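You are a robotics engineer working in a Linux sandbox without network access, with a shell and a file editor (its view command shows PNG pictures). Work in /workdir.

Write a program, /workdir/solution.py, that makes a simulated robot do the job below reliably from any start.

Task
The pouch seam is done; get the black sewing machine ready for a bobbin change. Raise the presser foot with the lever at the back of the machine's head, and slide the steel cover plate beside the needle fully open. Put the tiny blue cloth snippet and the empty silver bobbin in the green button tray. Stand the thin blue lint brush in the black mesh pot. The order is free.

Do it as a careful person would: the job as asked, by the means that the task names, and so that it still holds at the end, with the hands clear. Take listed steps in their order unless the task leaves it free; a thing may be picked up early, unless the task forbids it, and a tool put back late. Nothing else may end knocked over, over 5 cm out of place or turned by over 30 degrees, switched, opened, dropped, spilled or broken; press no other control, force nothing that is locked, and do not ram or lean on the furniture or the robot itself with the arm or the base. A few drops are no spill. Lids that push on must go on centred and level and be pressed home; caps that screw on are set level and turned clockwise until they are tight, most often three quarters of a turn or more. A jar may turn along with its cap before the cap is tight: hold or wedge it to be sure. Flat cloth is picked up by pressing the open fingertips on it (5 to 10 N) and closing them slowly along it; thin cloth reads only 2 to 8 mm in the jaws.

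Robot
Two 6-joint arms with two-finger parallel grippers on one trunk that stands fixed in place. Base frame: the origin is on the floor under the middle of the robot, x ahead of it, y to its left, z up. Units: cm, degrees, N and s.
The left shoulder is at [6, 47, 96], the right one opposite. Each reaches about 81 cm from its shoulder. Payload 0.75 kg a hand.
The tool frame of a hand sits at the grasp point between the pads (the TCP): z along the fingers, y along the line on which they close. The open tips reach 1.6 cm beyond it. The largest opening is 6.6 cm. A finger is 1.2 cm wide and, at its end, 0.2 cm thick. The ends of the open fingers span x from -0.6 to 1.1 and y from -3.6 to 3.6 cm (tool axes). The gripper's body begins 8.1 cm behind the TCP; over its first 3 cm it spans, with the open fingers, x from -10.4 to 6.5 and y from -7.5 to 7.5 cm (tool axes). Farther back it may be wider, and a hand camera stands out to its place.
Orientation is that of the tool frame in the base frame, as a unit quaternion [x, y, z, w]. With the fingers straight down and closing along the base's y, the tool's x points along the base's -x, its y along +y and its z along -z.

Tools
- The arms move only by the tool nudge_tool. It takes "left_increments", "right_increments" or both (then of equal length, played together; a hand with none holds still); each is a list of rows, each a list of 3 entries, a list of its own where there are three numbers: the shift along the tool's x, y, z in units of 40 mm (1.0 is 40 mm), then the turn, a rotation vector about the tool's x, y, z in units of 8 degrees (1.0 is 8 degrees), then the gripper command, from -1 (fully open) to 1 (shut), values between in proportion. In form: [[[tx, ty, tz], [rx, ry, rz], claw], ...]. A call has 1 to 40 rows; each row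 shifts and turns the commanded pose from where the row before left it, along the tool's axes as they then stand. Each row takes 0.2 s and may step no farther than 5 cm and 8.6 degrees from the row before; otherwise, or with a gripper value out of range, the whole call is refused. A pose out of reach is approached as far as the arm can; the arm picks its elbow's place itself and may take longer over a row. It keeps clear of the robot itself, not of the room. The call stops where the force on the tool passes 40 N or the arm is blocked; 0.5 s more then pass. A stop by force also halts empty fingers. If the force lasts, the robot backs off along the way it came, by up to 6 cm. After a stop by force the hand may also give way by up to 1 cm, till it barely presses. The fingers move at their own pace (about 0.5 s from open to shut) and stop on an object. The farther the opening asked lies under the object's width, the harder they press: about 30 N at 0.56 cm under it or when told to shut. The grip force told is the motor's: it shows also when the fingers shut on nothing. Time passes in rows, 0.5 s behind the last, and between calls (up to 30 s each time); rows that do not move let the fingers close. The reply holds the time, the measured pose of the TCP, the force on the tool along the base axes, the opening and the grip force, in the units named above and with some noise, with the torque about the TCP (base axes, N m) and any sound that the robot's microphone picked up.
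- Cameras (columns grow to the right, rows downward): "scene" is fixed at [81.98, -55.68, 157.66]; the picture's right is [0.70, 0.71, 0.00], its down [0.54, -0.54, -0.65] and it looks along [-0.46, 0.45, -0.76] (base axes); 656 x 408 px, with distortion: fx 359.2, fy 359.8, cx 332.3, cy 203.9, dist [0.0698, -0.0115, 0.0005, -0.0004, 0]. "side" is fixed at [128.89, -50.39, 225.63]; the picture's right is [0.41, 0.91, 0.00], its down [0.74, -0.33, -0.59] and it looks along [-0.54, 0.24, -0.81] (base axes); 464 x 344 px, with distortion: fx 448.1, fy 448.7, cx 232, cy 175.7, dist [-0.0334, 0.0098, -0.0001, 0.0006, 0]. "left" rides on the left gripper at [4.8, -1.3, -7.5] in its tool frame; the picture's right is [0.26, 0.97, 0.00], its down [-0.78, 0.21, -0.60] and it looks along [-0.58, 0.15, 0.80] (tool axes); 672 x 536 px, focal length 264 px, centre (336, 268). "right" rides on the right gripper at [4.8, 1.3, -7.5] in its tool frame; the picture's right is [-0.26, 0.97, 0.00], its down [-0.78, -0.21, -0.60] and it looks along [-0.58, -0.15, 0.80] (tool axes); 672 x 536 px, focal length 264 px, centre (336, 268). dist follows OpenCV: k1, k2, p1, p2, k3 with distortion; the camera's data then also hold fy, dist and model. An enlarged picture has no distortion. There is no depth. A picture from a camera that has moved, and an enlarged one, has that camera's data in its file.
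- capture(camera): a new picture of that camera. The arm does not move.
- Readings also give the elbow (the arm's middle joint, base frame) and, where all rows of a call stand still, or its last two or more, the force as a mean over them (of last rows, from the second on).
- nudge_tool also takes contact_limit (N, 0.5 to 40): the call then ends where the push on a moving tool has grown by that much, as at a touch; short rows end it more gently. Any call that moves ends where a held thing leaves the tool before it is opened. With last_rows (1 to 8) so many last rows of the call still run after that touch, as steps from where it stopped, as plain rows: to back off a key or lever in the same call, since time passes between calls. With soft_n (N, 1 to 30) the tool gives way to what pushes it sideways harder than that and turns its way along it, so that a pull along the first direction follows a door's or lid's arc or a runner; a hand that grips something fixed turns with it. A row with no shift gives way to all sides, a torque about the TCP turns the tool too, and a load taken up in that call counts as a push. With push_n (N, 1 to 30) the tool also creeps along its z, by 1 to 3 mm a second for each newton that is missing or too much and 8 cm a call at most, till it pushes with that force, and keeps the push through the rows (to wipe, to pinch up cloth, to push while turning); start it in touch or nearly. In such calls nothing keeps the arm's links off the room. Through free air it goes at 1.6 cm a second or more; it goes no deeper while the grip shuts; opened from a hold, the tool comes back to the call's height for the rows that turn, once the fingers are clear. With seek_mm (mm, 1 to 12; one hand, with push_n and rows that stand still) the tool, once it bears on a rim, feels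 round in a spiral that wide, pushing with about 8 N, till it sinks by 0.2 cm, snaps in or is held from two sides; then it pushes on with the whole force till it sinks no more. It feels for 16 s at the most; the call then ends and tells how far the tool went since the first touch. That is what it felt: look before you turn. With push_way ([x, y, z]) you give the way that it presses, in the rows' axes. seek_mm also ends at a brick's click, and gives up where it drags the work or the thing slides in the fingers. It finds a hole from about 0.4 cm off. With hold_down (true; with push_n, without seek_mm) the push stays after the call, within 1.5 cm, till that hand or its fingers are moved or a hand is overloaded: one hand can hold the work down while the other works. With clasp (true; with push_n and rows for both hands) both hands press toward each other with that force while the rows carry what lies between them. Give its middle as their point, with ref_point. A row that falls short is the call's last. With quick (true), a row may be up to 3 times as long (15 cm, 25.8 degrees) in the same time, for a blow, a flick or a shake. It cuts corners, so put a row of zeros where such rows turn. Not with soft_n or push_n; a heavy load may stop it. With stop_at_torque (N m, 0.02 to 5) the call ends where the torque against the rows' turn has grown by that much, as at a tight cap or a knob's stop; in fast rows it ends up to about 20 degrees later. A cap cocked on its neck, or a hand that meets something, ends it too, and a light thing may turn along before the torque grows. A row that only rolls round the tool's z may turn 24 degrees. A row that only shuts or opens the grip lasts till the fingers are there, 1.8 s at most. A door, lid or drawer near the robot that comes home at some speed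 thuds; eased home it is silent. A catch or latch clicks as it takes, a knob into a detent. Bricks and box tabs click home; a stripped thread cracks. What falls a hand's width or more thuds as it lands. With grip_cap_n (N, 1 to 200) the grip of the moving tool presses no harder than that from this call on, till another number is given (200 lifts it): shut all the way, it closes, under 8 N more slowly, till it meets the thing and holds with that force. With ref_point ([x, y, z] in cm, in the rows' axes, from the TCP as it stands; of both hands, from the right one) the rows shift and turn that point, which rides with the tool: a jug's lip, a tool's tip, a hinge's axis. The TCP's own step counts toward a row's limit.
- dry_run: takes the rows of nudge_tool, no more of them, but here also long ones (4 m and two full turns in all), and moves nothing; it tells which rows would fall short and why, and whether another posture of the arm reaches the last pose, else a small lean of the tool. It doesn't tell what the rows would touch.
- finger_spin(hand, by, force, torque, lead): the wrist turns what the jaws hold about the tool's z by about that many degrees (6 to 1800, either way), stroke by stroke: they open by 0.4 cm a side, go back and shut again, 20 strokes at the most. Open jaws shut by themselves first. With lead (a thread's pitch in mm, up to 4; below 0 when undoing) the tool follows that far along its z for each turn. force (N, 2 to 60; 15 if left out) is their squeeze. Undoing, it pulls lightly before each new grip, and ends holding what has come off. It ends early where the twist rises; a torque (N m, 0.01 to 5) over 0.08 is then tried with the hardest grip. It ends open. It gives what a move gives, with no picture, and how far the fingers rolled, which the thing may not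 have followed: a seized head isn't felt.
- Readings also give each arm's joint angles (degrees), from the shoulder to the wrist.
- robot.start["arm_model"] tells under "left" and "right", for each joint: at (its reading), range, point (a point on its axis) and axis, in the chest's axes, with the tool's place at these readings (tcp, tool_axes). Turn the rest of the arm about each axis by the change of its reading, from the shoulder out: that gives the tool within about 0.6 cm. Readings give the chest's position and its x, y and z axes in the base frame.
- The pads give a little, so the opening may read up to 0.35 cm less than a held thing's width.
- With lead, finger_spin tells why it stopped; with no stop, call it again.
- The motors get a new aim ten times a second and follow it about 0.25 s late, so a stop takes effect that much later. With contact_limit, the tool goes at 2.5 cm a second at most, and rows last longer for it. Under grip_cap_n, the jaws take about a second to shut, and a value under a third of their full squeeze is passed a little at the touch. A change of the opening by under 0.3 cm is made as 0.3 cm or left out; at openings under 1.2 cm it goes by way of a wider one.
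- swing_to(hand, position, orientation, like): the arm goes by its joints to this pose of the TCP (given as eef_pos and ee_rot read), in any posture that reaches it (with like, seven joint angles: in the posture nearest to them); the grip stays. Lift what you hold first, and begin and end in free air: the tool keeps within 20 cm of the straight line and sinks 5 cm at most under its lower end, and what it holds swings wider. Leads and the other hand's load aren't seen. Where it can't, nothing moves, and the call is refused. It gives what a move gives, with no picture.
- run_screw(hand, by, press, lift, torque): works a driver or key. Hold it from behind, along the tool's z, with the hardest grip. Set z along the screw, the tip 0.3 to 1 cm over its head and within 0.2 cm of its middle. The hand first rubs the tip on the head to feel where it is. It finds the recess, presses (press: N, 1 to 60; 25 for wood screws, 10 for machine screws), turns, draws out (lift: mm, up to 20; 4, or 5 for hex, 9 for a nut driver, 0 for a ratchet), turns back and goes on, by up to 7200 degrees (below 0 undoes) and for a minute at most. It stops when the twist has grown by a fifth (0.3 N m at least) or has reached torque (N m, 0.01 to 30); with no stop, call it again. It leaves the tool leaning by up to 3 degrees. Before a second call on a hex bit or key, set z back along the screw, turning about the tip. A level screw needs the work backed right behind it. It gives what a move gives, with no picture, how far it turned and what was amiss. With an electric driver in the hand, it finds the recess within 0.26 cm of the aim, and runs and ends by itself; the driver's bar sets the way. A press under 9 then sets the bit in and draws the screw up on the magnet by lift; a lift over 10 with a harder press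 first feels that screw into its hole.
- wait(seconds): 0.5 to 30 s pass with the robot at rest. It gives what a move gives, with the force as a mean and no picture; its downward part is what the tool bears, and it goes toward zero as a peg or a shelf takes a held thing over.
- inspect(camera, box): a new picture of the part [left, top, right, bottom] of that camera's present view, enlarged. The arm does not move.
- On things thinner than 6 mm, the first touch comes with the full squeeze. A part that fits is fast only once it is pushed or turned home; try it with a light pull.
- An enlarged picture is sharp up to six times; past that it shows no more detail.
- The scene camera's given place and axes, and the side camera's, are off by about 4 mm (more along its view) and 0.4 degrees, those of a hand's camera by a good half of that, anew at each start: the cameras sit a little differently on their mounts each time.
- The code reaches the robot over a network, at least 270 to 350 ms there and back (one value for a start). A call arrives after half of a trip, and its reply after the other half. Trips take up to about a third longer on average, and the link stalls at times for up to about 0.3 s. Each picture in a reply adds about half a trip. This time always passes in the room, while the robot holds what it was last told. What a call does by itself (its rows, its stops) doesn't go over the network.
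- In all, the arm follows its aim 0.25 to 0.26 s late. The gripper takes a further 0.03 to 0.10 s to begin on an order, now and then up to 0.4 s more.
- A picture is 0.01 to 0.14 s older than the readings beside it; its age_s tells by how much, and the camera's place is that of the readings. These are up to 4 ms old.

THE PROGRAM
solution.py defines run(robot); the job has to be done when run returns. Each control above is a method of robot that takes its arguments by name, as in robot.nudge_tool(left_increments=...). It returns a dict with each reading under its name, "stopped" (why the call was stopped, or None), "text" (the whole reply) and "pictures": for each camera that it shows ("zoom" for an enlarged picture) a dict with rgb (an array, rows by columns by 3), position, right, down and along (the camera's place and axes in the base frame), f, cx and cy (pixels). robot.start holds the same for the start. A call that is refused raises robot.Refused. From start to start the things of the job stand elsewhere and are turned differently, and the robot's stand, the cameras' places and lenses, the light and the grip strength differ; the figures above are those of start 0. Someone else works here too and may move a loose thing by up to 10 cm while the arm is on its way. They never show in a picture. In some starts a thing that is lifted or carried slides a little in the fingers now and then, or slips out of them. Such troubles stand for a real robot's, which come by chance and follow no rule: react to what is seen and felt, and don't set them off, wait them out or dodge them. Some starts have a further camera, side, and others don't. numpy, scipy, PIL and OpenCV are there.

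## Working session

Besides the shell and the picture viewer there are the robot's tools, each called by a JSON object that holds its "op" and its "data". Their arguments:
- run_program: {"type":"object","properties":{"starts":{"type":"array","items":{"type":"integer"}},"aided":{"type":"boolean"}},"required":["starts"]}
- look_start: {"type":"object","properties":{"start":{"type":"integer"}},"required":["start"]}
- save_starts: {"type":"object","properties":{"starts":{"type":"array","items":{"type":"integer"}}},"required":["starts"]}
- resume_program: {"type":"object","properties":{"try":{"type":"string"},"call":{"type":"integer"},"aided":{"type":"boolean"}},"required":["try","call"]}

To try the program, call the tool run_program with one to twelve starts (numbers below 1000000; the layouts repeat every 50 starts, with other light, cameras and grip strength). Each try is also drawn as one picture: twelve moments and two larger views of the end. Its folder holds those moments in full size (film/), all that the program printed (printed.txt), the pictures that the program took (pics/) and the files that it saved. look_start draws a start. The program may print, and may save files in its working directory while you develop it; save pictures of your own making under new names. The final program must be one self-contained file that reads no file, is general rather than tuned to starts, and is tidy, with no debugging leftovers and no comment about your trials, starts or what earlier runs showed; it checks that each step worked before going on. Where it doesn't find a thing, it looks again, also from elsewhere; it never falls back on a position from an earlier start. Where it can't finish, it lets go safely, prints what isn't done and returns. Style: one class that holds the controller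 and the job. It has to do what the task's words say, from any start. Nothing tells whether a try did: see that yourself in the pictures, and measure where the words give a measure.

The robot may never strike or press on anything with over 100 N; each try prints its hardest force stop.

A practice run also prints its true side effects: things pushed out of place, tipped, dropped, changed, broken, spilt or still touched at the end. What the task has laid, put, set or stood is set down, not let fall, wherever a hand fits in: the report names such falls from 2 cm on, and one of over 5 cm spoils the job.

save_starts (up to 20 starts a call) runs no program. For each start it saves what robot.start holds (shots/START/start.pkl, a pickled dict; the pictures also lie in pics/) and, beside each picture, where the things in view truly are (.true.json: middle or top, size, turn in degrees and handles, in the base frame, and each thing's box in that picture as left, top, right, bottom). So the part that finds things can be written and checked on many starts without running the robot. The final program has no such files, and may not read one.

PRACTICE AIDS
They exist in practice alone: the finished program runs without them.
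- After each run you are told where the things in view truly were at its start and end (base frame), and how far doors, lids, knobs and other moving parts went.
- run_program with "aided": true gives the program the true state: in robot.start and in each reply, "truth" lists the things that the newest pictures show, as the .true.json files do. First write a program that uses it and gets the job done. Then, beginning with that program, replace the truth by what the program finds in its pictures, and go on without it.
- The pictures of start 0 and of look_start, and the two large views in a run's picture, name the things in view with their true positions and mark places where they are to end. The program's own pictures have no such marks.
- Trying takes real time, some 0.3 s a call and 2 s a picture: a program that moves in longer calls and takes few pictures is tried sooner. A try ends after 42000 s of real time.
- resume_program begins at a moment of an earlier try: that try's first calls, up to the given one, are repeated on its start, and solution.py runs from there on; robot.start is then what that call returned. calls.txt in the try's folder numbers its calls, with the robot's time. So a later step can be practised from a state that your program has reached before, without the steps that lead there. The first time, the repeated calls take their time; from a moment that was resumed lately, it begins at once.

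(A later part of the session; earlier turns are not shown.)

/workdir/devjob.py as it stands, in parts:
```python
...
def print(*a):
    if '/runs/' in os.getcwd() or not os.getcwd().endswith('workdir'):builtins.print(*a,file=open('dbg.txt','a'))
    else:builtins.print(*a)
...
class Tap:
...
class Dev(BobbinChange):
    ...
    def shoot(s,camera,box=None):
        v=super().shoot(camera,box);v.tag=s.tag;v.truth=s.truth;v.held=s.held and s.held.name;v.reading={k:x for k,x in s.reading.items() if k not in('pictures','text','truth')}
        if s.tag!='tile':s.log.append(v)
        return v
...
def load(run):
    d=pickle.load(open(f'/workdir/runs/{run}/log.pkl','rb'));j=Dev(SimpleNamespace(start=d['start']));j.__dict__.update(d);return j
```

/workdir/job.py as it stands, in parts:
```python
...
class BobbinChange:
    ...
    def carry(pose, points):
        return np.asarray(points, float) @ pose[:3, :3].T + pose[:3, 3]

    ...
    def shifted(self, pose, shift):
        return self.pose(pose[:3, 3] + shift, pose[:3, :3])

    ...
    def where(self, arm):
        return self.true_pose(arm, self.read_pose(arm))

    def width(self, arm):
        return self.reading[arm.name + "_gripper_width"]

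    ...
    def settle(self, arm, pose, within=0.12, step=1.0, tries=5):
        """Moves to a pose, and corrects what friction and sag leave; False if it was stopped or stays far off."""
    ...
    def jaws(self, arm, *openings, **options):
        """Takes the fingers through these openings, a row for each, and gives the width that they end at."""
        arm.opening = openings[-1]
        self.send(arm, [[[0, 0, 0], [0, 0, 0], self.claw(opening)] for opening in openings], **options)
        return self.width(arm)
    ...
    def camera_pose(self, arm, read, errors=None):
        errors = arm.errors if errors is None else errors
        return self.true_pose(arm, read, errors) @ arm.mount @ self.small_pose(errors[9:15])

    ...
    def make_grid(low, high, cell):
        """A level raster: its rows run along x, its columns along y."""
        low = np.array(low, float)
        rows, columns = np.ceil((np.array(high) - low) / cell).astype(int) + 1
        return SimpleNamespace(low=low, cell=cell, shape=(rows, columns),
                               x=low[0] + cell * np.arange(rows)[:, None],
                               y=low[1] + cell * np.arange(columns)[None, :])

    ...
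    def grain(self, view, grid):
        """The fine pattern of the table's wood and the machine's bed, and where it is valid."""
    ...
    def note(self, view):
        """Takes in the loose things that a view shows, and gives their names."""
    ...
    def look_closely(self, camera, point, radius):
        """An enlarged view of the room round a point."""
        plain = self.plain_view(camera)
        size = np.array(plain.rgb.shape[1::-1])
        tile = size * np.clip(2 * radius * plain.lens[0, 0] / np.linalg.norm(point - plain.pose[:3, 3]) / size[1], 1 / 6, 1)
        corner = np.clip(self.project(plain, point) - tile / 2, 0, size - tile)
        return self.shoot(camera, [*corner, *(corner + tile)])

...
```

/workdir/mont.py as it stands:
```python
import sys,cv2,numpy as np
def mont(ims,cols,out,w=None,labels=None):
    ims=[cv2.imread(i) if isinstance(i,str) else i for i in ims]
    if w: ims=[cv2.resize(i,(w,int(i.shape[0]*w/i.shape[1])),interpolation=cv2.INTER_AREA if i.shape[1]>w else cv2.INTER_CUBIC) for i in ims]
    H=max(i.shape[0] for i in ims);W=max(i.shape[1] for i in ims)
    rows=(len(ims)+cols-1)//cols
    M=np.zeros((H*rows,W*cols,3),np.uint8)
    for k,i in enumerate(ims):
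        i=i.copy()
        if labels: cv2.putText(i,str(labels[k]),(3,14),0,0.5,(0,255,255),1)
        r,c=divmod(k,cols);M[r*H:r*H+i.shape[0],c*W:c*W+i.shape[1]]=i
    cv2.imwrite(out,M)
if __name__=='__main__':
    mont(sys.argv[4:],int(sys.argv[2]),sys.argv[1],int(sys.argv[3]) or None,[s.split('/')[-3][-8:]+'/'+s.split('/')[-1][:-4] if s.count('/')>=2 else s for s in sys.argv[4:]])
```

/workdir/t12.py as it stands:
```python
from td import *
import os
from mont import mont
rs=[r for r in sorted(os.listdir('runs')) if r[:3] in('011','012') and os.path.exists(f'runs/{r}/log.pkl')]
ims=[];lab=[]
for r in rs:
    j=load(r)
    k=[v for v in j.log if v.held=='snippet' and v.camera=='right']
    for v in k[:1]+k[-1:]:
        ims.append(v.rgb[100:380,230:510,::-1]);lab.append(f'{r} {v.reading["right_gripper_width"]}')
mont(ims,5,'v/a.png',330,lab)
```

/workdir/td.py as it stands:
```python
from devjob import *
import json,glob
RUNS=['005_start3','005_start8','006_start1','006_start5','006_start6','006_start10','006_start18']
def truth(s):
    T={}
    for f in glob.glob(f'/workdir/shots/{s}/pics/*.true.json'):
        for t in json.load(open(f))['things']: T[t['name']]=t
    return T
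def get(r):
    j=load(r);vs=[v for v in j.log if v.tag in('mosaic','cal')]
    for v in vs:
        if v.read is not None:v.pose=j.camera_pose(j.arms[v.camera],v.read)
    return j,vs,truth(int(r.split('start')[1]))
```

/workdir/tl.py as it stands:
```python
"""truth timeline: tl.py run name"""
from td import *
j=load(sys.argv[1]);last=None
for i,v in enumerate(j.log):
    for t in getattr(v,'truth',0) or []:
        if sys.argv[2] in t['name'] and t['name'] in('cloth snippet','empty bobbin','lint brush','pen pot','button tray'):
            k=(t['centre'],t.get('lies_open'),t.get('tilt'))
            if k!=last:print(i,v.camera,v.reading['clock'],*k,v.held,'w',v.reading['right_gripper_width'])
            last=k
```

View /workdir/v/a.png

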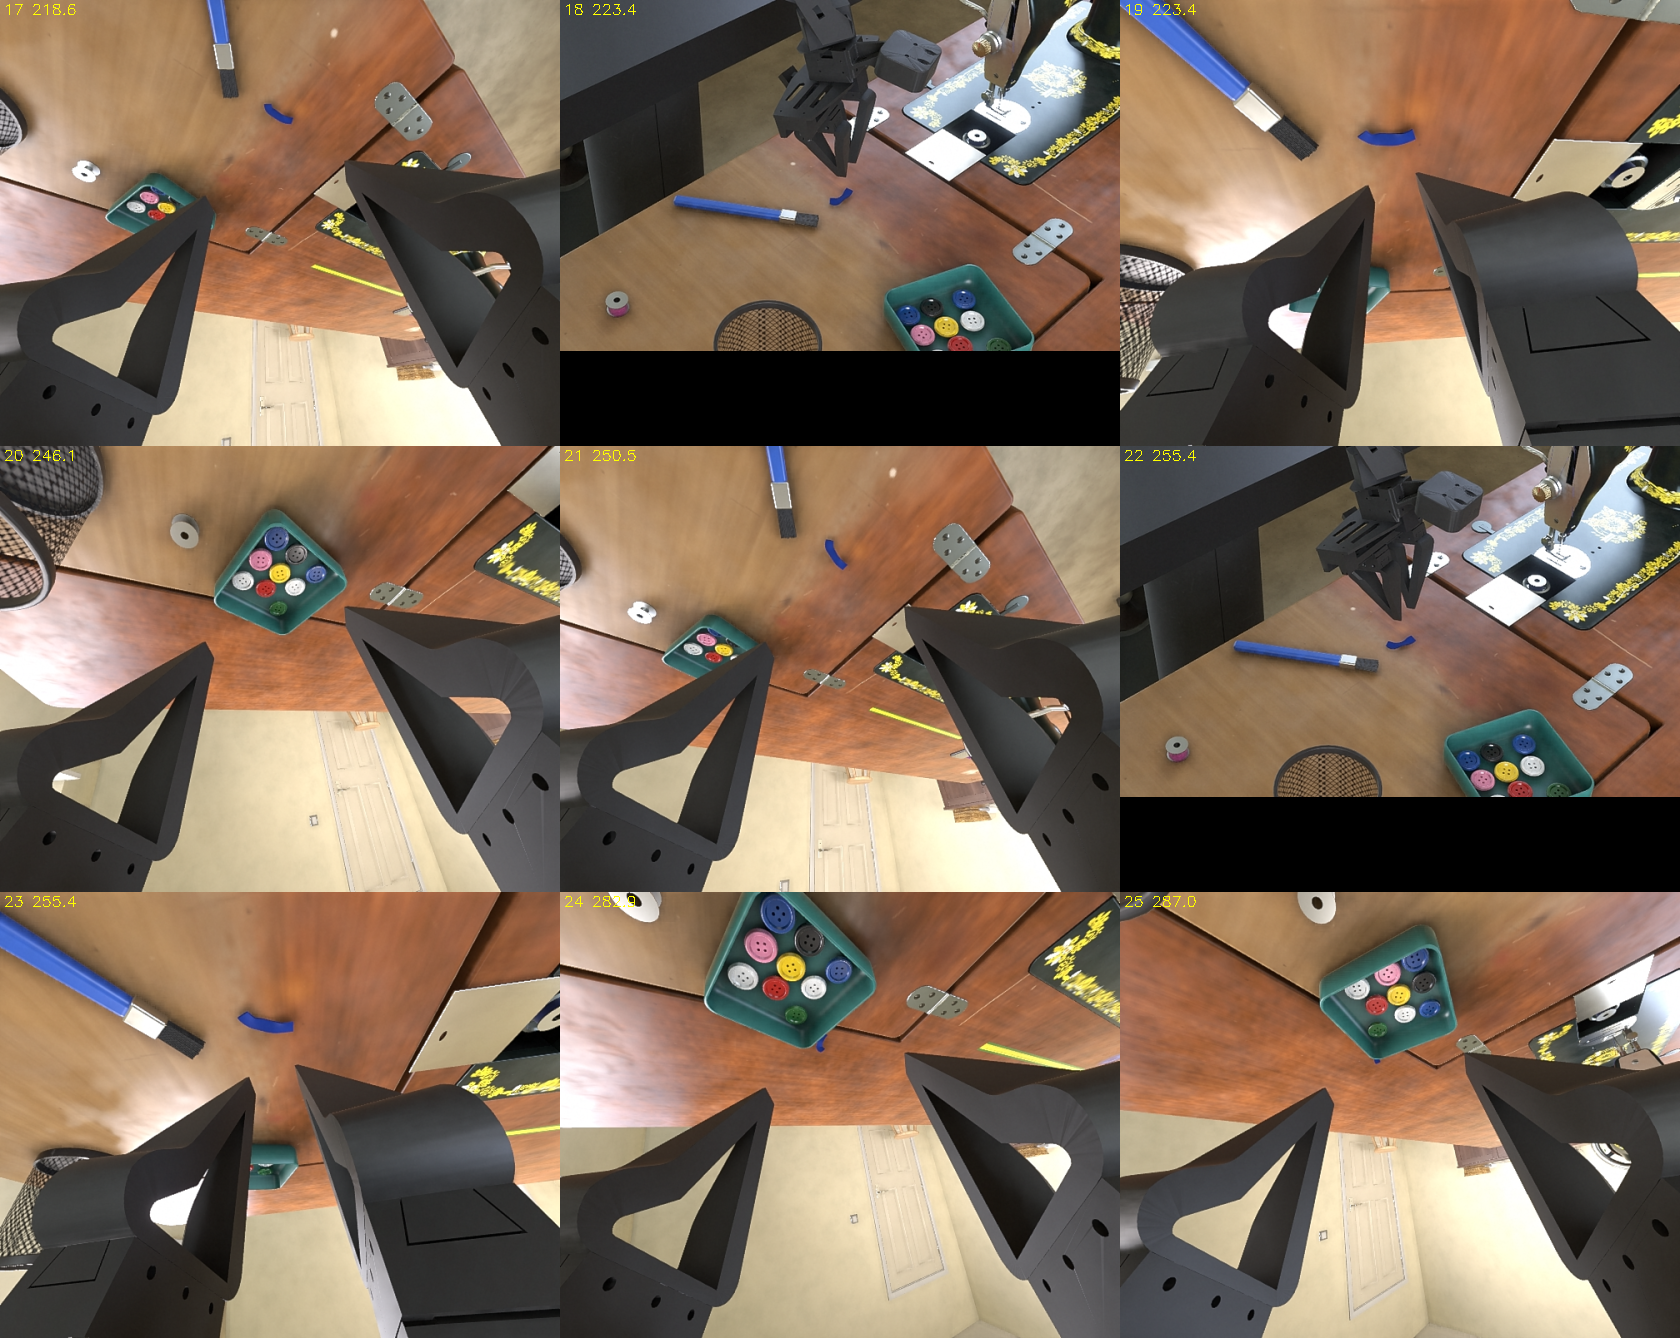

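```bash
cd /workdir && sed -i "s/if v.held=='snippet'/if getattr(v,'held',0)=='snippet'/" t12.py && python t12.py; grep -A8 "grip snippet" runs/012_start14/dbg.txt runs/012_start8/dbg.txt | cut -c1-200
```

```text
runs/012_start14/dbg.txt:grip snippet [-0.34  0.   -0.94] 1.26 0.98 [36.76 -3.  ]
runs/012_start14/dbg.txt-at [36.7  -3.13 77.65] t 274.6 p [36.79 -3.07 77.75] F [0.6, -0.3, 7.1] w 2.2 0.3 q [ 56.  40.  88. -10.  35.  26.] 
runs/012_start14/dbg.txt-press t 276.5 p [36.82 -3.06 77.74] F [-1.7, -4.6, 11.4] w 2.2 0.6 q [ 56.  41.  88. -11.  35.  27.] 
runs/012_start14/dbg.txt-shut t 280.8 p [36.86 -2.97 77.75] F [-5.8, -8.0, 10.1] w 0.07 26.6 q [ 56.  41.  87. -10.  35.  26.] 
runs/012_start14/dbg.txt-lifted t 284.1 p [36.5  -3.19 80.54] F [4.4, 7.2, -6.2] w 0.07 27.1 q [56. 37. 87. -9. 40. 24.] 
runs/012_start14/dbg.txt-spot tray 1.41 1.55 [44.22  0.59]
runs/012_start14/dbg.txt-== snippet True 293.5
runs/012_start14/dbg.txt-grip bobbin [-0.17  0.   -0.98] 2.36 0.94 [ 57.9 -19.9]
runs/012_start14/dbg.txt-at [ 58.04 -19.89  77.73] t 312.3 p [ 58.01 -19.89  77.63] F [23.9, 11.7, -6.4] w 3.38 0.1 q [27. 55. 56.  1. 60.  8.] 
--
runs/012_start8/dbg.txt:grip snippet [-0.  0. -1.] 0.08 4.05 [43.11 -8.34]
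runs/012_start8/dbg.txt-at [43.33 -8.33 77.45] t 275.2 p [43.39 -8.25 77.55] F [10.0, 8.6, 4.2] w 2.22 0.4 q [44. 49. 68.  7. 63. 46.] 
runs/012_start8/dbg.txt-press t 277.1 p [43.4  -8.25 77.49] F [8.3, 7.2, 13.2] w 2.23 0.3 q [44. 49. 68.  7. 63. 46.] 
runs/012_start8/dbg.txt-shut t 286.6 p [43.36 -8.29 77.51] F [-5.0, -5.1, 10.7] w 0.23 4.0 q [44. 49. 68.  7. 63. 45.] 
runs/012_start8/dbg.txt-lifted t 290.1 p [43.43 -8.26 80.72] F [12.4, 13.0, -5.4] w 0.23 4.0 q [44. 46. 67.  7. 67. 45.] 
runs/012_start8/dbg.txt-spot tray 2.78 1.19 [60.34 -9.35]
runs/012_start8/dbg.txt-over True False t 295.6 p [61.13 -8.45 82.97] F [-2.0, -2.2, 4.0] w 0.23 4.2 q [ 38.  51.  62. -23.  33.  49.] 
runs/012_start8/dbg.txt-down t 299.4 p [60.95 -8.53 78.99] F [-4.0, -4.0, 5.7] w 0.23 3.9 q [ 38.  55.  62. -26.  30.  53.] 
runs/012_start8/dbg.txt-== snippet True 308.2
```

View /workdir/v/a.png

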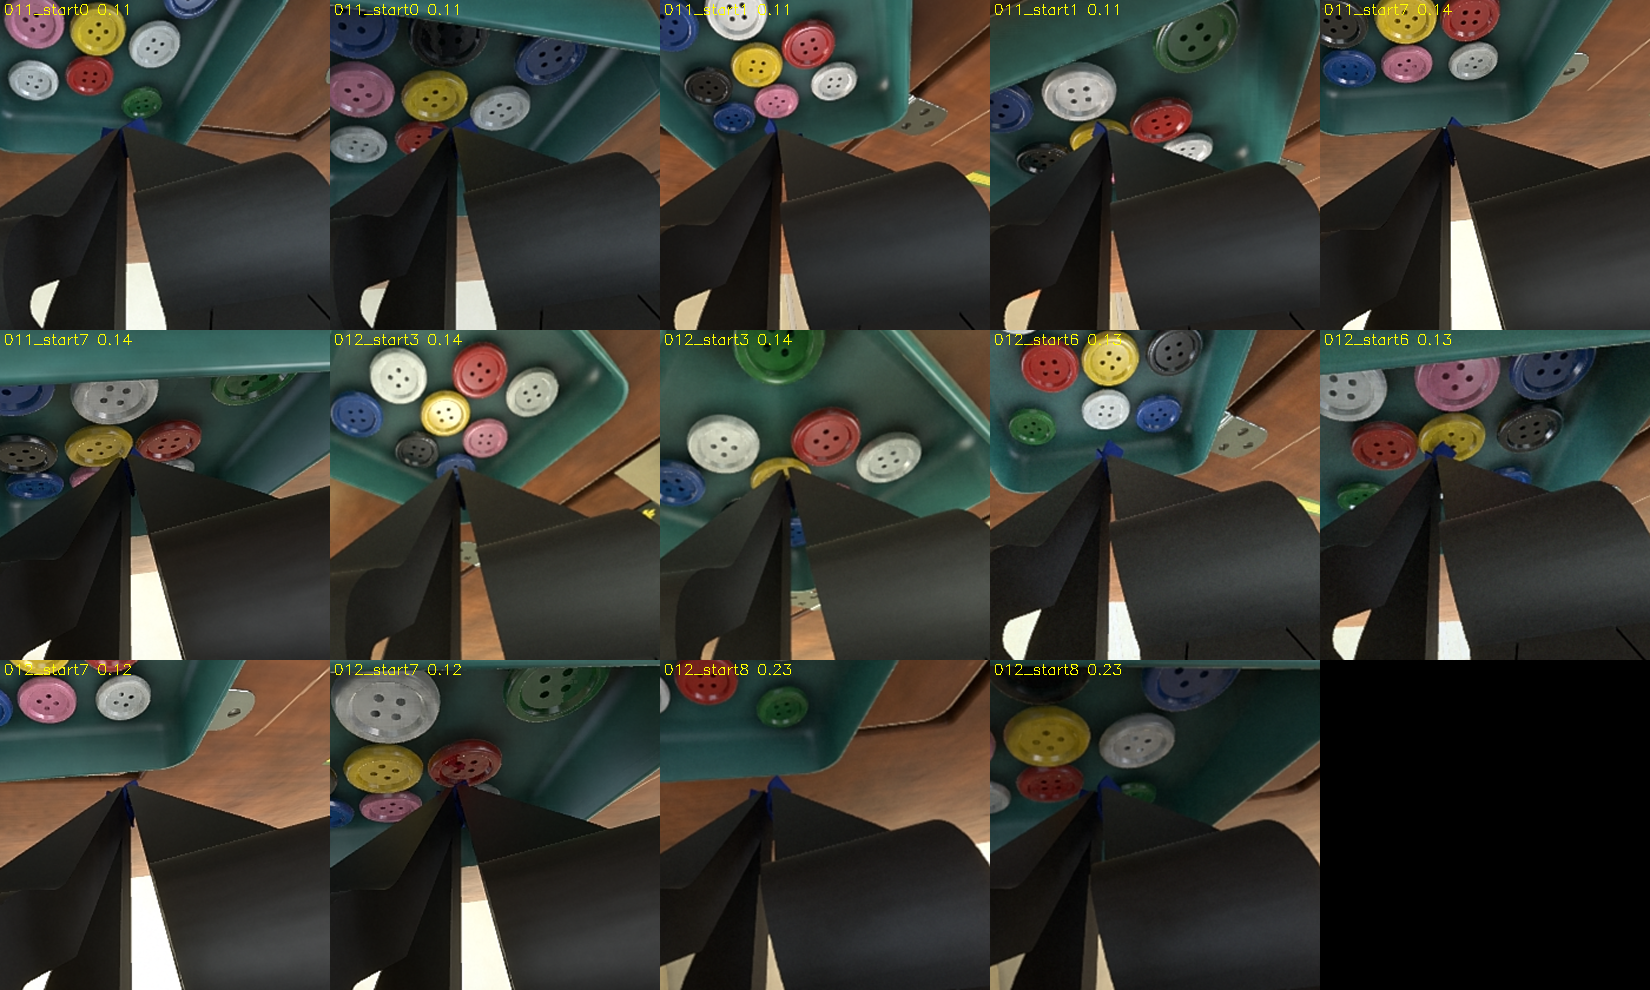

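```bash
cd /workdir && cat > t13.py <<'E'
from td import *
import os
rs=[r for r in sorted(os.listdir('runs')) if r[:3] in sys.argv[1:] and os.path.exists(f'runs/{r}/log.pkl')]
for r in rs:
    j=load(r)
    T={}
    for v in j.log:
        for t in getattr(v,'truth',0) or []:
            T.setdefault(t['name'],[]).append((v.reading['clock'],np.array(t['centre'])))
    if not T:continue
    # map offset
    off=np.r_[j.things['machine'].place,0]
    print(r)
    prev=None
    for m in j.moves:
        if m[0]=='right' and m[3]['right_gripper_width']<0.4 and m[4]['right_gripper_width']>1 and m[3]['right_finger_force']>3 and m[3]['clock']>200:
            j.reading=m[3];P=j.where(j.right);tip=j.carry(P,TIP)
            after=[c for t,c in T['cloth snippet'] if t>m[4]['clock']]
            tray=[c for t,c in T['button tray'] if t>m[4]['clock']]
            if after:
                o=np.r_[j.things['tray'].place-T['button tray'][-1][1][:2],0]
                d=after[0]+o-tip
                print('  t',m[4]['clock'],'tip',tip,'lean',round(np.degrees(np.arccos(-P[2,2]))),'landed rel (tool)',d@P[:3,:3],'rel base',d,'from tray',(after[0]-tray[0]))
    S=[]
    for i,v in enumerate(j.log):
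        if v.read is not None:v.pose=j.camera_pose(j.arms[v.camera],v.read)
        tr=[t for t in getattr(v,'truth',0) or [] if t['name']=='button tray']
        pt=[t for t in getattr(v,'truth',0) or [] if t['name']=='pen pot']
        g=j.make_grid(WORK_AREA[0],[WORK_AREA[1,0],j.things['machine'].place[1]+9],0.1)
        o=j.things['tray'].place-T['button tray'][-1][1][:2]
        for nm,f,key in(('tray',j.see_tray,'button tray'),('pot',j.see_pot,'pen pot')):
            t=f(v,g)
            c=min(T[key],key=lambda x:abs(x[0]-v.reading['clock']))[1][:2]
            if t is not None:S.append((nm,v.camera,i,round(float(t.score),2),round(float(np.linalg.norm(t.place-o-c)),1)))
    print('   ',[s for s in S if s[4]>0.6]); print('    good tray scene',sorted(s[3] for s in S if s[4]<=0.6 and s[0]=='tray' and s[1]=='scene'),'hand',sorted(s[3] for s in S if s[4]<=0.6 and s[0]=='tray' and s[1]!='scene'))
E
python t13.py 011 012
```

```text
011_start0
  t 251.1 tip [ 23.66 -49.73 108.07] lean 1 landed rel (tool) [-11.03  43.35  32.64] rel base [ 18.48  41.18 -32.07] from tray [-18.9   5.6  -1.1]
  t 297.6 tip [ 61.02 -13.87  77.71] lean 30 landed rel (tool) [-0.12 -0.    1.  ] rel base [ 0.52  0.32 -0.81] from tray [ 0.5  0.6 -0.2]
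    [('pot', 'left', 4, 0.67, 0.8), ('pot', 'right', 28, 0.37, 1.9), ('tray', 'right', 32, 0.24, 1.5), ('tray', 'right', 41, 0.12, 2.3)]
    good tray scene [0.33, 0.35, 0.39, 0.43, 0.44, 0.58, 0.59, 0.59, 0.6, 0.6, 0.6, 0.6] hand [0.15, 0.16, 0.23, 0.24, 0.28, 0.3, 0.3, 0.31, 0.33, 0.34, 0.34, 0.34, 0.35, 0.36, 0.36, 0.36, 0.45, 0.47, 0.48, 0.51, 0.55, 0.55, 0.56, 0.56, 0.59, 0.64, 0.65, 0.65, 0.65, 0.65]
011_start1
  t 264.9 tip [53.72 -1.14 77.85] lean 30 landed rel (tool) [0.42 0.91 0.98] rel base [-0.54  0.75 -1.05] from tray [-0.5 -0.2 -0.3]
    [('pot', 'left', 3, 0.39, 1.6), ('pot', 'left', 7, 0.59, 0.7), ('pot', 'right', 8, 0.58, 0.9), ('tray', 'right', 10, 0.29, 0.7), ('pot', 'right', 13, 0.6, 1.1), ('tray', 'right', 30, 0.34, 0.7)]
    good tray scene [0.36, 0.37, 0.37, 0.4, 0.6, 0.61, 0.61, 0.64] hand [0.14, 0.18, 0.2, 0.21, 0.22, 0.22, 0.23, 0.27, 0.32, 0.35, 0.36, 0.37, 0.39, 0.46, 0.46, 0.48, 0.5, 0.52, 0.52, 0.52, 0.53, 0.53, 0.54, 0.55, 0.57, 0.59, 0.6]
011_start7
  t 258.7 tip [51.53  2.41 77.83] lean 40 landed rel (tool) [ 0.65 -0.21  0.27] rel base [-0.19 -0.33 -0.63] from tray [ 0.  -0.1  0. ]
    []
    good tray scene [0.39, 0.41, 0.46, 0.48, 0.51, 0.57, 0.65] hand [0.17, 0.17, 0.22, 0.26, 0.26, 0.26, 0.29, 0.31, 0.31, 0.32, 0.32, 0.34, 0.35, 0.36, 0.36, 0.39, 0.41, 0.43, 0.47, 0.48, 0.51, 0.53, 0.56, 0.58, 0.59, 0.6, 0.6, 0.61, 0.65]
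012_start14
  t 290.0 tip [43.72 -0.08 81.37] lean 20 landed rel (tool) [-0.03 -2.05  4.97] rel base [ 2.47  0.98 -4.67] from tray [ 1.9  0.3 -0.4]
  t 480.7 tip [ 38.89 -18.62  76.02] lean 10 landed rel (tool) [-18.24   9.77   2.55] rel base [ 7.3  19.51  0.68] from tray [ 1.9  0.3 -0.4]
    [('pot', 'right', 32, 0.47, 0.9), ('tray', 'right', 34, 0.13, 0.7)]
    good tray scene [0.33, 0.34, 0.38, 0.46, 0.48, 0.53, 0.56, 0.56, 0.56, 0.57] hand [0.13, 0.14, 0.14, 0.25, 0.25, 0.25, 0.25, 0.25, 0.29, 0.29, 0.31, 0.31, 0.31, 0.32, 0.32, 0.32, 0.32, 0.33, 0.33, 0.38, 0.4, 0.46, 0.51, 0.52, 0.52, 0.53, 0.55, 0.57, 0.57, 0.58, 0.6, 0.61, 0.61, 0.61, 0.62, 0.63, 0.64]
012_start18
  t 240.3 tip [42.99 -1.62 76.23] lean 16 landed rel (tool) [ 0.45 -0.38  0.1 ] rel base [-0.25 -0.5  -0.23] from tray [-19.1   4.9  -1.1]
  t 278.6 tip [63.02 -2.08 82.28] lean 50 landed rel (tool) [ 2.34 -5.02  6.91] rel base [ 6.22  0.56 -6.28] from tray [ 7.4  5.5 -1.1]
  t 318.2 tip [ 60.5  -15.52  77.57] lean 36 landed rel (tool) [-3.26 15.65  4.42] rel base [ 8.74 14.   -1.57] from tray [ 7.4  5.5 -1.1]
    [('tray', 'right', 19, 0.12, 1.7), ('tray', 'right', 23, 0.15, 4.9)]
    good tray scene [0.28, 0.29, 0.34, 0.34, 0.39, 0.41, 0.44, 0.45, 0.51, 0.51, 0.52, 0.53, 0.53, 0.53] hand [0.16, 0.21, 0.22, 0.23, 0.26, 0.28, 0.28, 0.28, 0.3, 0.31, 0.32, 0.32, 0.34, 0.35, 0.35, 0.37, 0.41, 0.41, 0.42, 0.45, 0.46, 0.46, 0.47, 0.49, 0.49, 0.51, 0.54, 0.54, 0.55, 0.55, 0.56, 0.56, 0.57, 0.58, 0.58, 0.64, 0.65]
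012_start3
  t 261.9 tip [44.9   0.23 77.28] lean 20 landed rel (tool) [-0.69  0.44  0.56] rel base [ 0.2   0.92 -0.28] from tray [ 0.3  1.  -0.1]
    [('pot', 'left', 3, 0.39, 1.0), ('pot', 'left', 5, 0.43, 0.9), ('pot', 'scene', 18, 0.45, 0.9), ('pot', 'scene', 20, 0.52, 0.9), ('pot', 'scene', 22, 0.52, 0.9), ('pot', 'scene', 27, 0.51, 0.9), ('pot', 'scene', 29, 0.52, 0.9), ('pot', 'scene', 31, 0.52, 0.9), ('pot', 'scene', 36, 0.37, 0.7), ('pot', 'scene', 38, 0.51, 0.7)]
    good tray scene [0.3, 0.36, 0.37, 0.43, 0.44, 0.45, 0.45, 0.48, 0.51, 0.54, 0.55] hand [0.17, 0.2, 0.21, 0.27, 0.28, 0.28, 0.3, 0.3, 0.34, 0.36, 0.37, 0.41, 0.42, 0.44, 0.46, 0.46, 0.46, 0.51, 0.54, 0.54, 0.55, 0.55, 0.55, 0.55, 0.56, 0.58, 0.59, 0.59, 0.61]
012_start6
  t 264.0 tip [54.53 -0.39 77.21] lean 30 landed rel (tool) [ 0.22 -0.09 -0.23] rel base [-0.15 -0.27  0.09] from tray [-0.1  0.   0.1]
    [('tray', 'right', 32, 0.2, 1.2)]
    good tray scene [0.3, 0.37, 0.47, 0.48, 0.5, 0.51, 0.51, 0.53, 0.63, 0.63, 0.64, 0.64, 0.64, 0.65, 0.65] hand [0.17, 0.19, 0.23, 0.25, 0.25, 0.25, 0.26, 0.27, 0.29, 0.3, 0.3, 0.32, 0.32, 0.33, 0.33, 0.35, 0.35, 0.36, 0.4, 0.41, 0.41, 0.44, 0.46, 0.48, 0.49, 0.5, 0.52, 0.53, 0.54, 0.54, 0.54, 0.54, 0.57, 0.61]
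012_start7
  t 261.1 tip [52.33  3.86 77.49] lean 40 landed rel (tool) [-79.6  224.43  62.44] rel base [-15.7  245.66   3.01] from tray [-14.7 247.3   3.3]
    []
    good tray scene [0.42, 0.45, 0.47, 0.48, 0.5, 0.57, 0.64, 0.64, 0.65, 0.65, 0.66] hand [0.17, 0.17, 0.19, 0.19, 0.2, 0.22, 0.24, 0.26, 0.28, 0.29, 0.32, 0.33, 0.34, 0.34, 0.37, 0.39, 0.42, 0.43, 0.45, 0.46, 0.48, 0.48, 0.49, 0.5, 0.51, 0.54, 0.54, 0.56, 0.59, 0.59, 0.59, 0.59, 0.6, 0.64, 0.66]
012_start8
  t 253.5 tip [ 23.59 -49.89 108.35] lean 1 landed rel (tool) [-11.81  43.7   33.02] rel base [ 19.38  41.44 -32.35] from tray [-17.4   1.1  -1.1]
  t 302.7 tip [61.76 -8.3  77.57] lean 40 landed rel (tool) [-0.1  -0.16  1.1 ] rel base [ 0.8   0.05 -0.77] from tray [ 2.2  1.3 -0.3]
    []
    good tray scene [0.13, 0.29, 0.33, 0.33, 0.4, 0.4, 0.44, 0.47, 0.47, 0.49, 0.49, 0.5, 0.5, 0.5] hand [0.2, 0.21, 0.21, 0.26, 0.28, 0.29, 0.3, 0.3, 0.3, 0.31, 0.31, 0.31, 0.34, 0.36, 0.36, 0.37, 0.38, 0.4, 0.4, 0.4, 0.41, 0.46, 0.46, 0.49, 0.5, 0.51, 0.51, 0.52, 0.55, 0.56, 0.56, 0.56]
```

```bash
cd /workdir && python tl.py 012_start7 snippet;  grep -A9 "grip snippet" runs/012_start7/dbg.txt | cut -c1-200; ls runs/012_start7; cat > t10.py <<'E'
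from td import *
j=load('012_start7')
for m in j.moves:
    if 225<m[4]['clock']<275:
        r=m[4];print(r['clock'],len(m[1]),list(m[2]),r['right_eef_pos'],r['right_gripper_width'],r['right_finger_force'],r['right_force'],r['stopped'],r.get('sound'))
ims=[];lab=[]
for i,v in enumerate(j.log):
  if 225<v.reading['clock']<300:
    ims.append(v.rgb[...,::-1]);lab.append(f'{i} {v.reading["clock"]}')
    print(i,[(t['name'],t['centre']) for t in v.truth or [] if 'snip' in t['name']])
from mont import mont
mont(ims[:12],3,'v/a.png',560,lab)
E
python t10.py
```

```text
0 scene 11.2 [37.2, -2.9, 76.0] 1.0 None None w 6.61
20 scene 253.5 [52.4, 3.4, 81.5] 0.56 None snippet w 0.12
21 right 253.5 [52.4, 3.5, 81.6] 0.56 None snippet w 0.12
22 scene 257.4 [52.1, 3.4, 77.4] 0.5 None snippet w 0.12
23 right 257.4 [52.1, 3.4, 77.4] 0.52 None snippet w 0.12
24 right 266.2 [36.5, 249.3, 80.5] 0.79 None None w 6.61
grip snippet [-0.09  0.   -1.  ] 0.16 3.91 [37.43 -2.64]
at [37.59 -2.59 77.52] t 238.2 p [37.61 -2.55 77.57] F [-11.7, -16.7, 5.6] w 2.23 0.1 q [57. 49. 68. -8. 59. 55.] 
press t 240.1 p [37.8  -2.3  77.54] F [-11.1, -16.0, 11.4] w 2.23 0.2 q [57. 49. 68. -8. 59. 55.] 
shut t 244.9 p [38.   -2.19 77.54] F [-9.0, -11.2, 8.6] w 0.12 33.2 q [57. 49. 68. -8. 58. 55.] 
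lifted t 248.5 p [37.55 -2.46 80.65] F [6.6, 9.7, -6.4] w 0.12 32.6 q [57. 46. 68. -7. 63. 55.] 
spot tray 3.14 1.24 [51.26  2.36]
over True False t 253.5 p [51.88  3.41 82.97] F [-12.4, -18.0, 5.8] w 0.12 32.7 q [ 53.  54.  56. -32.  35.  43.] 
down t 257.4 p [51.59  3.47 78.85] F [2.8, 3.5, 4.9] w 0.12 32.7 q [ 53.  58.  57. -34.  31.  46.] 
== snippet True 327.1
grip bobbin [-0.5   0.   -0.87] 0.46 2.94 [ 48.3 -20.5]
calls.txt
dbg.txt
film
film.png
log.pkl
pics
printed.txt
solution.py
226.9 10 [] [37.53, -2.87, 81.96] 2.23 0.1 [-10.7, -16.9, 1.9] None None
227.9 1 [] [37.57, -2.54, 81.39] 2.23 0.0 [-8.9, -14.0, 4.0] None None
231.4 3 [] [37.49, -2.42, 79.1] 2.23 0.1 [3.1, 4.7, 5.7] None None
232.5 1 [] [37.39, -2.6, 78.77] 2.23 0.0 [-3.8, -3.6, 3.6] None None
233.6 1 [] [37.52, -2.83, 78.55] 2.23 0.1 [11.2, 20.0, -4.2] None None
234.8 1 [] [37.42, -2.98, 78.58] 2.23 0.1 [2.4, 3.6, -7.5] None None
235.8 1 [] [37.37, -2.6, 78.74] 2.23 0.0 [3.6, 5.5, -7.0] None None
237.1 2 [] [37.48, -2.47, 78.14] 2.23 0.1 [-3.7, -4.8, 5.4] None None
238.2 1 [] [37.47, -2.62, 77.45] 2.23 0.1 [-11.7, -16.7, 5.6] None None
240.1 5 ['push_n', 'push_way'] [37.65, -2.37, 77.43] 2.23 0.2 [-11.1, -16.0, 11.4] None None
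244.9 12 ['push_n', 'push_way'] [37.85, -2.25, 77.43] 0.12 33.2 [-9.0, -11.2, 8.6] None None
247.0 6 [] [37.13, -3.14, 78.91] 0.12 32.7 [1.1, -0.7, -9.5] None None
248.5 3 [] [37.43, -2.53, 80.53] 0.12 32.6 [6.6, 9.7, -6.4] None None
252.2 12 [] [50.99, 3.49, 84.35] 0.12 33.5 [-15.0, -20.0, 3.8] None None
253.5 2 [] [51.36, 3.72, 83.03] 0.12 32.7 [-12.4, -18.0, 5.8] None None
257.4 5 [] [51.02, 3.8, 78.9] 0.12 32.7 [2.8, 3.5, 4.9] None None
261.1 1 [] [50.95, 3.8, 78.72] 1.83 0.1 [2.7, 4.4, 3.6] None None
262.8 4 [] [50.82, 3.79, 82.27] 1.83 0.0 [-0.5, -1.7, -8.5] None None
265.1 7 [] [45.7, -2.92, 90.14] 6.61 0.0 [14.1, 17.5, -3.2] None None
266.2 1 [] [45.56, -3.03, 89.62] 6.61 0.0 [-0.2, -0.8, 4.7] None None
272.4 17 [] [32.15, -28.34, 106.38] 6.61 0.2 [12.0, 9.7, 4.6] None None
273.5 1 [] [31.87, -28.29, 105.75] 6.61 0.1 [1.0, -0.6, 4.3] None None
18 [('cloth snippet', [37.2, -2.9, 76.0])]
19 [('cloth snippet', [37.2, -2.9, 76.0])]
20 [('cloth snippet', [52.4, 3.4, 81.5])]
21 [('cloth snippet', [52.4, 3.5, 81.6])]
22 [('cloth snippet', [52.1, 3.4, 77.4])]
23 [('cloth snippet', [52.1, 3.4, 77.4])]
24 [('cloth snippet', [36.5, 249.3, 80.5])]
25 [('cloth snippet', [36.5, 249.3, 80.5])]
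26 [('cloth snippet', [36.5, 249.3, 80.5])]
27 [('cloth snippet', [36.5, 249.3, 80.5])]
28 [('cloth snippet', [36.5, 249.3, 80.5])]
```

View /workdir/v/a.png

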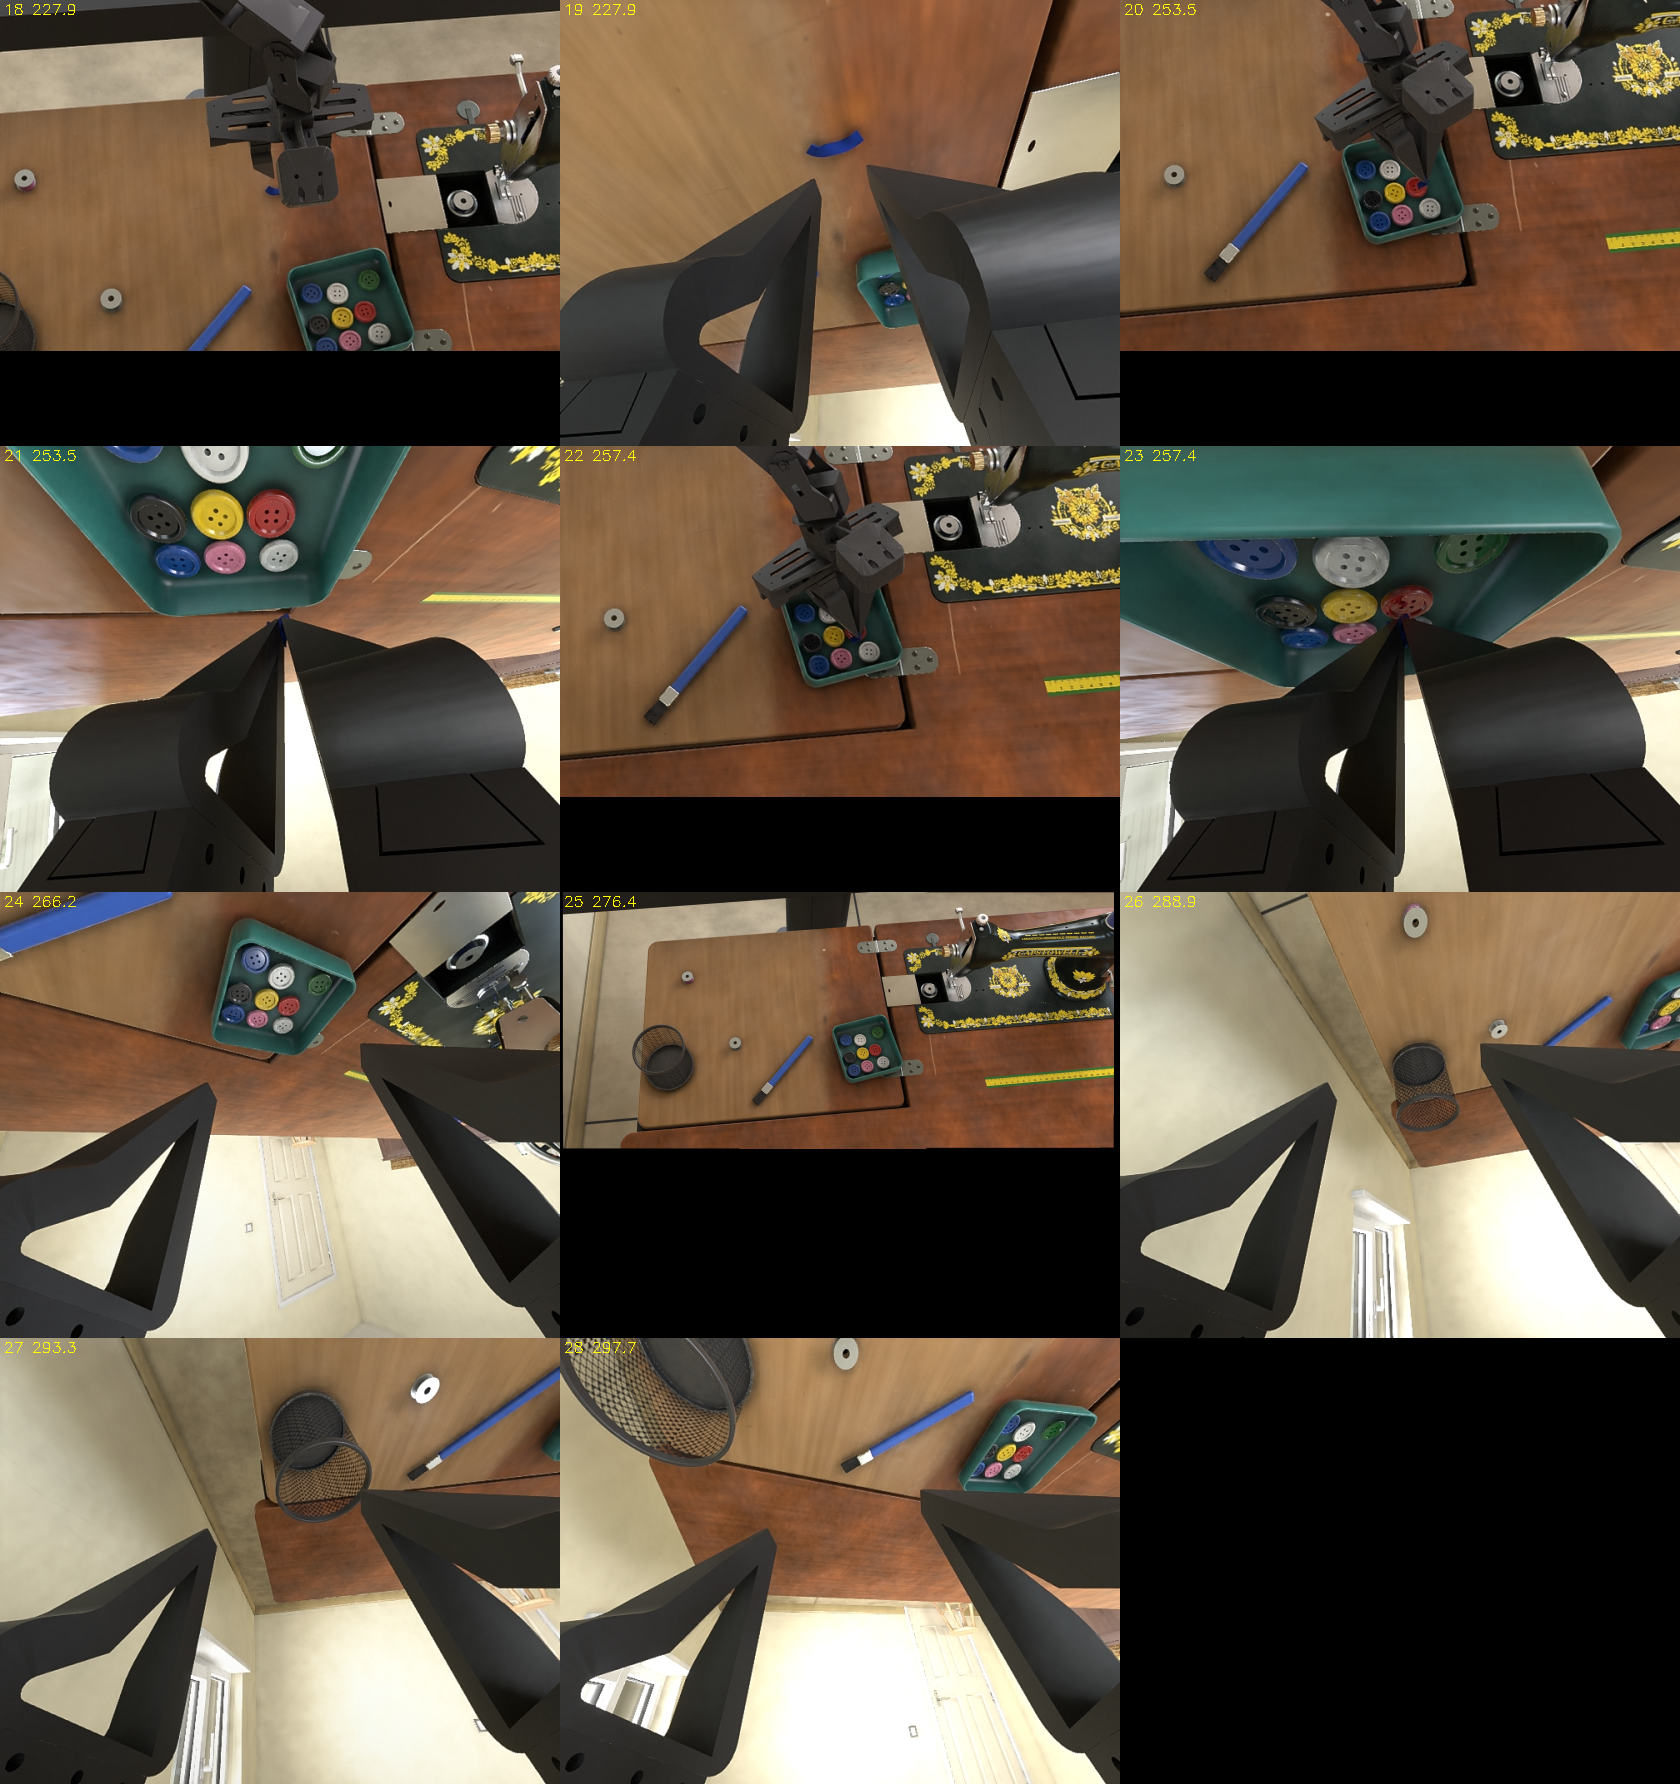

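```bash
cd /workdir
cat >> devjob.py <<'E'
class Resumed:
    def __init__(s,robot,start):s._r=robot;s.start=start
    def __getattr__(s,n):return getattr(s._r,n)
def resume(run,robot):
    j=load(run);j.robot=Tap(Resumed(robot,j.robot.start),j);j.reading=robot.start
    m=next(v for v in j.log if v.tag=='mosaic');j.map_detail,j.map_valid=j.grain(m,j.grid)
    j.log=[];j.moves=[];j.tray_spots=[];j.pot_filled=False;j.things={'machine':j.things['machine']};j.note(m)
    return j
def true(j,name):
    return [(t['centre'],t.get('lies_open')) for t in j.truth or [] if t['name']==name]
E
awk '$2>236 && $2<268' runs/012_start7/calls.txt; grep -o '"name": "cloth snippet".\{0,500\}' shots/7/pics/000_scene.true.json | head -c 900; python - <<'E'
import json
for t in json.load(open('/workdir/shots/7/pics/000_scene.true.json'))['things']:
    if 'snip' in t['name']:print(t)
E
```

```text
102 237.1 s nudge_tool
103 238.2 s nudge_tool
104 240.1 s nudge_tool
105 244.9 s nudge_tool
106 247.0 s nudge_tool
107 248.5 s nudge_tool
108 252.2 s nudge_tool
109 253.5 s nudge_tool
110 253.8 s inspect
111 254.8 s capture
112 257.4 s nudge_tool
113 257.8 s inspect
114 259.0 s capture
115 261.1 s nudge_tool
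116 262.8 s nudge_tool
117 265.1 s nudge_tool
118 266.2 s nudge_tool
119 266.6 s capture
"name": "cloth snippet", "centre": [37.2, -2.9, 76.0], "corners": [[36.7, -1.5, 76.0], [37.2, -4.5, 76.1], [37.6, -4.2, 75.9], [37.3, -1.2, 75.9]], "top_z": 76.2, "own_corners": [[37.8, -3.7, 75.8], [37.5, -1.6, 75.8], [36.7, -1.5, 76.0], [36.8, -4.0, 76.2]], "lies_open": 1.0, "box": [359, 237, 376, 245]}, {"name": "button tray", "centre": [51.2, 2.0, 77.2], "size": [10.0, 10.0, 2.6], "yaw": 100.0, "tilt": 1, "foot_top_z": [75.8, 78.6], "box": [371, 273, 442, 342]}, {"name": "empty bobbin", "centre": [48.0, -20.8, 76.
{'name': 'cloth snippet', 'centre': [37.2, -2.9, 76.0], 'corners': [[36.7, -1.5, 76.0], [37.2, -4.5, 76.1], [37.6, -4.2, 75.9], [37.3, -1.2, 75.9]], 'top_z': 76.2, 'own_corners': [[37.8, -3.7, 75.8], [37.5, -1.6, 75.8], [36.7, -1.5, 76.0], [36.8, -4.0, 76.2]], 'lies_open': 1.0, 'box': [359, 237, 376, 245]}
```

```bash
cd /workdir && cat > solution.py <<'E'
import sys
sys.path.insert(0,'/workdir')
from devjob import *
def run(robot):
    j=resume('012_start7',robot);a=j.right
    def peek(t):
        j.look_closely('scene',j.where(a)[:3,3],8);s=[x for x in j.truth if 'snip' in x['name']];builtins.print(t,j.width(a),s and (s[0]['centre'],s[0]['corners']));j.shoot('right')
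    a.opening=0
    j.jaws(a,1.8);peek('opened')
    j.settle(a,j.shifted(j.where(a),[0,0,4]),within=.8);peek('lifted')
    j.jaws(a,6.6);peek('wide')
E
```

```text
(no output)
```

{"op": "resume_program", "data": {"try": "012_start7", "call": 114, "aided": true}}

```text
start 7: the program ran to its end; ended at 269 s after 10 calls; force stops 0; side effects: snippet on the floor; picture: runs/013_start7/film.png
truly, at the start (base frame, cm): presser foot lever middle [34.9, 20.3, 83.9], turned to -0.0 degrees (shut 0.0, open 80.0); slide plate middle [40.0, 15.6, 75.9], slid to 0.0 (shut 0.0, open 5.2); cloth snippet middle [37.2, -2.9, 76.0], its own corners [[37.8, -3.7, 75.8], [37.5, -1.6, 75.8], [36.7, -1.5, 76.0], [36.8, -4.0, 76.2]], 100% lying open; button tray middle [51.2, 2.0, 77.2], turned 100.0 degrees; empty bobbin middle [48.0, -20.8, 76.4], turned 92.0 degrees; lint brush middle [53.2, -12.6, 76.2], turned -44.0 degrees; pen pot middle [51.2, -32.2, 80.7], turned 30.0 degrees; foot pressure screw middle [38.2, 20.4, 95.6], turned to 0.0 degrees (shut -180.0, open 180.0); thread take-up lever middle [40.0, 18.7, 92.0], slid to -0.0 (shut -3.5, open 1.2); thread tension dial middle [38.1, 17.8, 86.1], turned to 0.0 degrees (shut -120.0, open 120.0); needle bar middle [39.6, 20.1, 86.5], slid to 0.77 (shut -0.3, open 2.9); table leaf middle [42.9, -15.1, 74.9], turned to -0.0 degrees (shut 0.0, open 119.0); presser foot middle [38.4, 20.0, 81.6], slid to -0.0 (shut 0.0, open 1.0); button middle [49.1, -1.3, 76.4], turned -43.0 degrees; pink bobbin middle [34.0, -29.4, 76.4], turned 90.0 degrees; button middle [49.3, 1.2, 76.5], turned -6.0 degrees
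truly, at the end (base frame, cm): presser foot lever middle [33.0, 20.3, 88.2], turned to 80.0 degrees (shut 0.0, open 80.0); slide plate middle [40.0, 10.5, 75.9], slid to 5.17 (shut 0.0, open 5.2); cloth snippet middle [268.8, -68.7, 0.5], its own corners [[269.1, -69.5, 0.8], [269.4, -68.5, 0.1], [269.1, -67.6, 0.0], [268.2, -69.4, 0.1]], 70% lying open; button tray middle [51.2, 2.0, 77.2], turned 100.0 degrees; empty bobbin middle [48.0, -20.8, 76.4], turned 92.0 degrees; lint brush middle [53.2, -12.6, 76.2], turned -44.0 degrees; pen pot middle [51.2, -32.2, 80.7], turned 30.0 degrees; button middle [51.0, 3.2, 76.5], turned -80.0 degrees; button middle [51.6, 1.1, 76.5], turned -117.0 degrees; button middle [49.3, 1.2, 76.5], turned -6.0 degrees; button middle [53.7, 4.6, 76.5], turned 169.0 degrees; button middle [54.1, 1.7, 76.5], turned 132.0 degrees; button middle [48.2, 4.5, 76.5], turned 31.0 degrees; button middle [52.3, -1.0, 76.4], turned -154.0 degrees; button middle [49.1, -1.3, 76.4], turned -43.0 degrees; button middle [54.6, -0.6, 76.4], turned 95.0 degrees
truly, parts that move: presser foot lever turns from 0 (shut) to 80 (open) degrees: -0 at the start, -0 to 80 on the way, 80 at the end; slide plate slides from 0 (shut) to 52 (open) mm: 0 at the start, 0 to 52 on the way, 51.7 at the end; foot pressure screw turns from -180 (shut) to 180 (open) degrees: 0 at the start, 0 to 0 on the way, 0 at the end; thread take-up lever slides from -35 (shut) to 12 (open) mm: -0 at the start, -0 to -0 on the way, -0 at the end; thread tension dial turns from -120 (shut) to 120 (open) degrees: 0 at the start, 0 to 0 on the way, 0 at the end; needle bar slides from -3 (shut) to 29 (open) mm: 7.7 at the start, 7.7 to 7.7 on the way, 7.7 at the end; table leaf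 turns from 0 (shut) to 119 (open) degrees: -0 at the start, -0 to -0 on the way, -0 at the end; presser foot slides from 0 (shut) to 10 (open) mm: -0 at the start, -0 to 8.3 on the way, 8.3 at the end
opened 1.83 ([191.0, 114.1, 239.4], [[190.5, 113.7, 239.6], [191.2, 113.2, 238.9], [191.4, 114.7, 240.2], [190.9, 115.2, 240.0]])
lifted 1.83 ([209.6, -85.8, 164.3], [[208.6, -85.5, 164.7], [210.4, -86.3, 163.4], [210.5, -85.7, 164.2], [209.1, -85.0, 164.7]])
wide 6.61 ([271.8, -73.7, 20.8], [[270.8, -74.0, 21.1], [271.0, -74.6, 20.7], [272.8, -73.0, 20.4], [272.6, -73.0, 20.9]])
```

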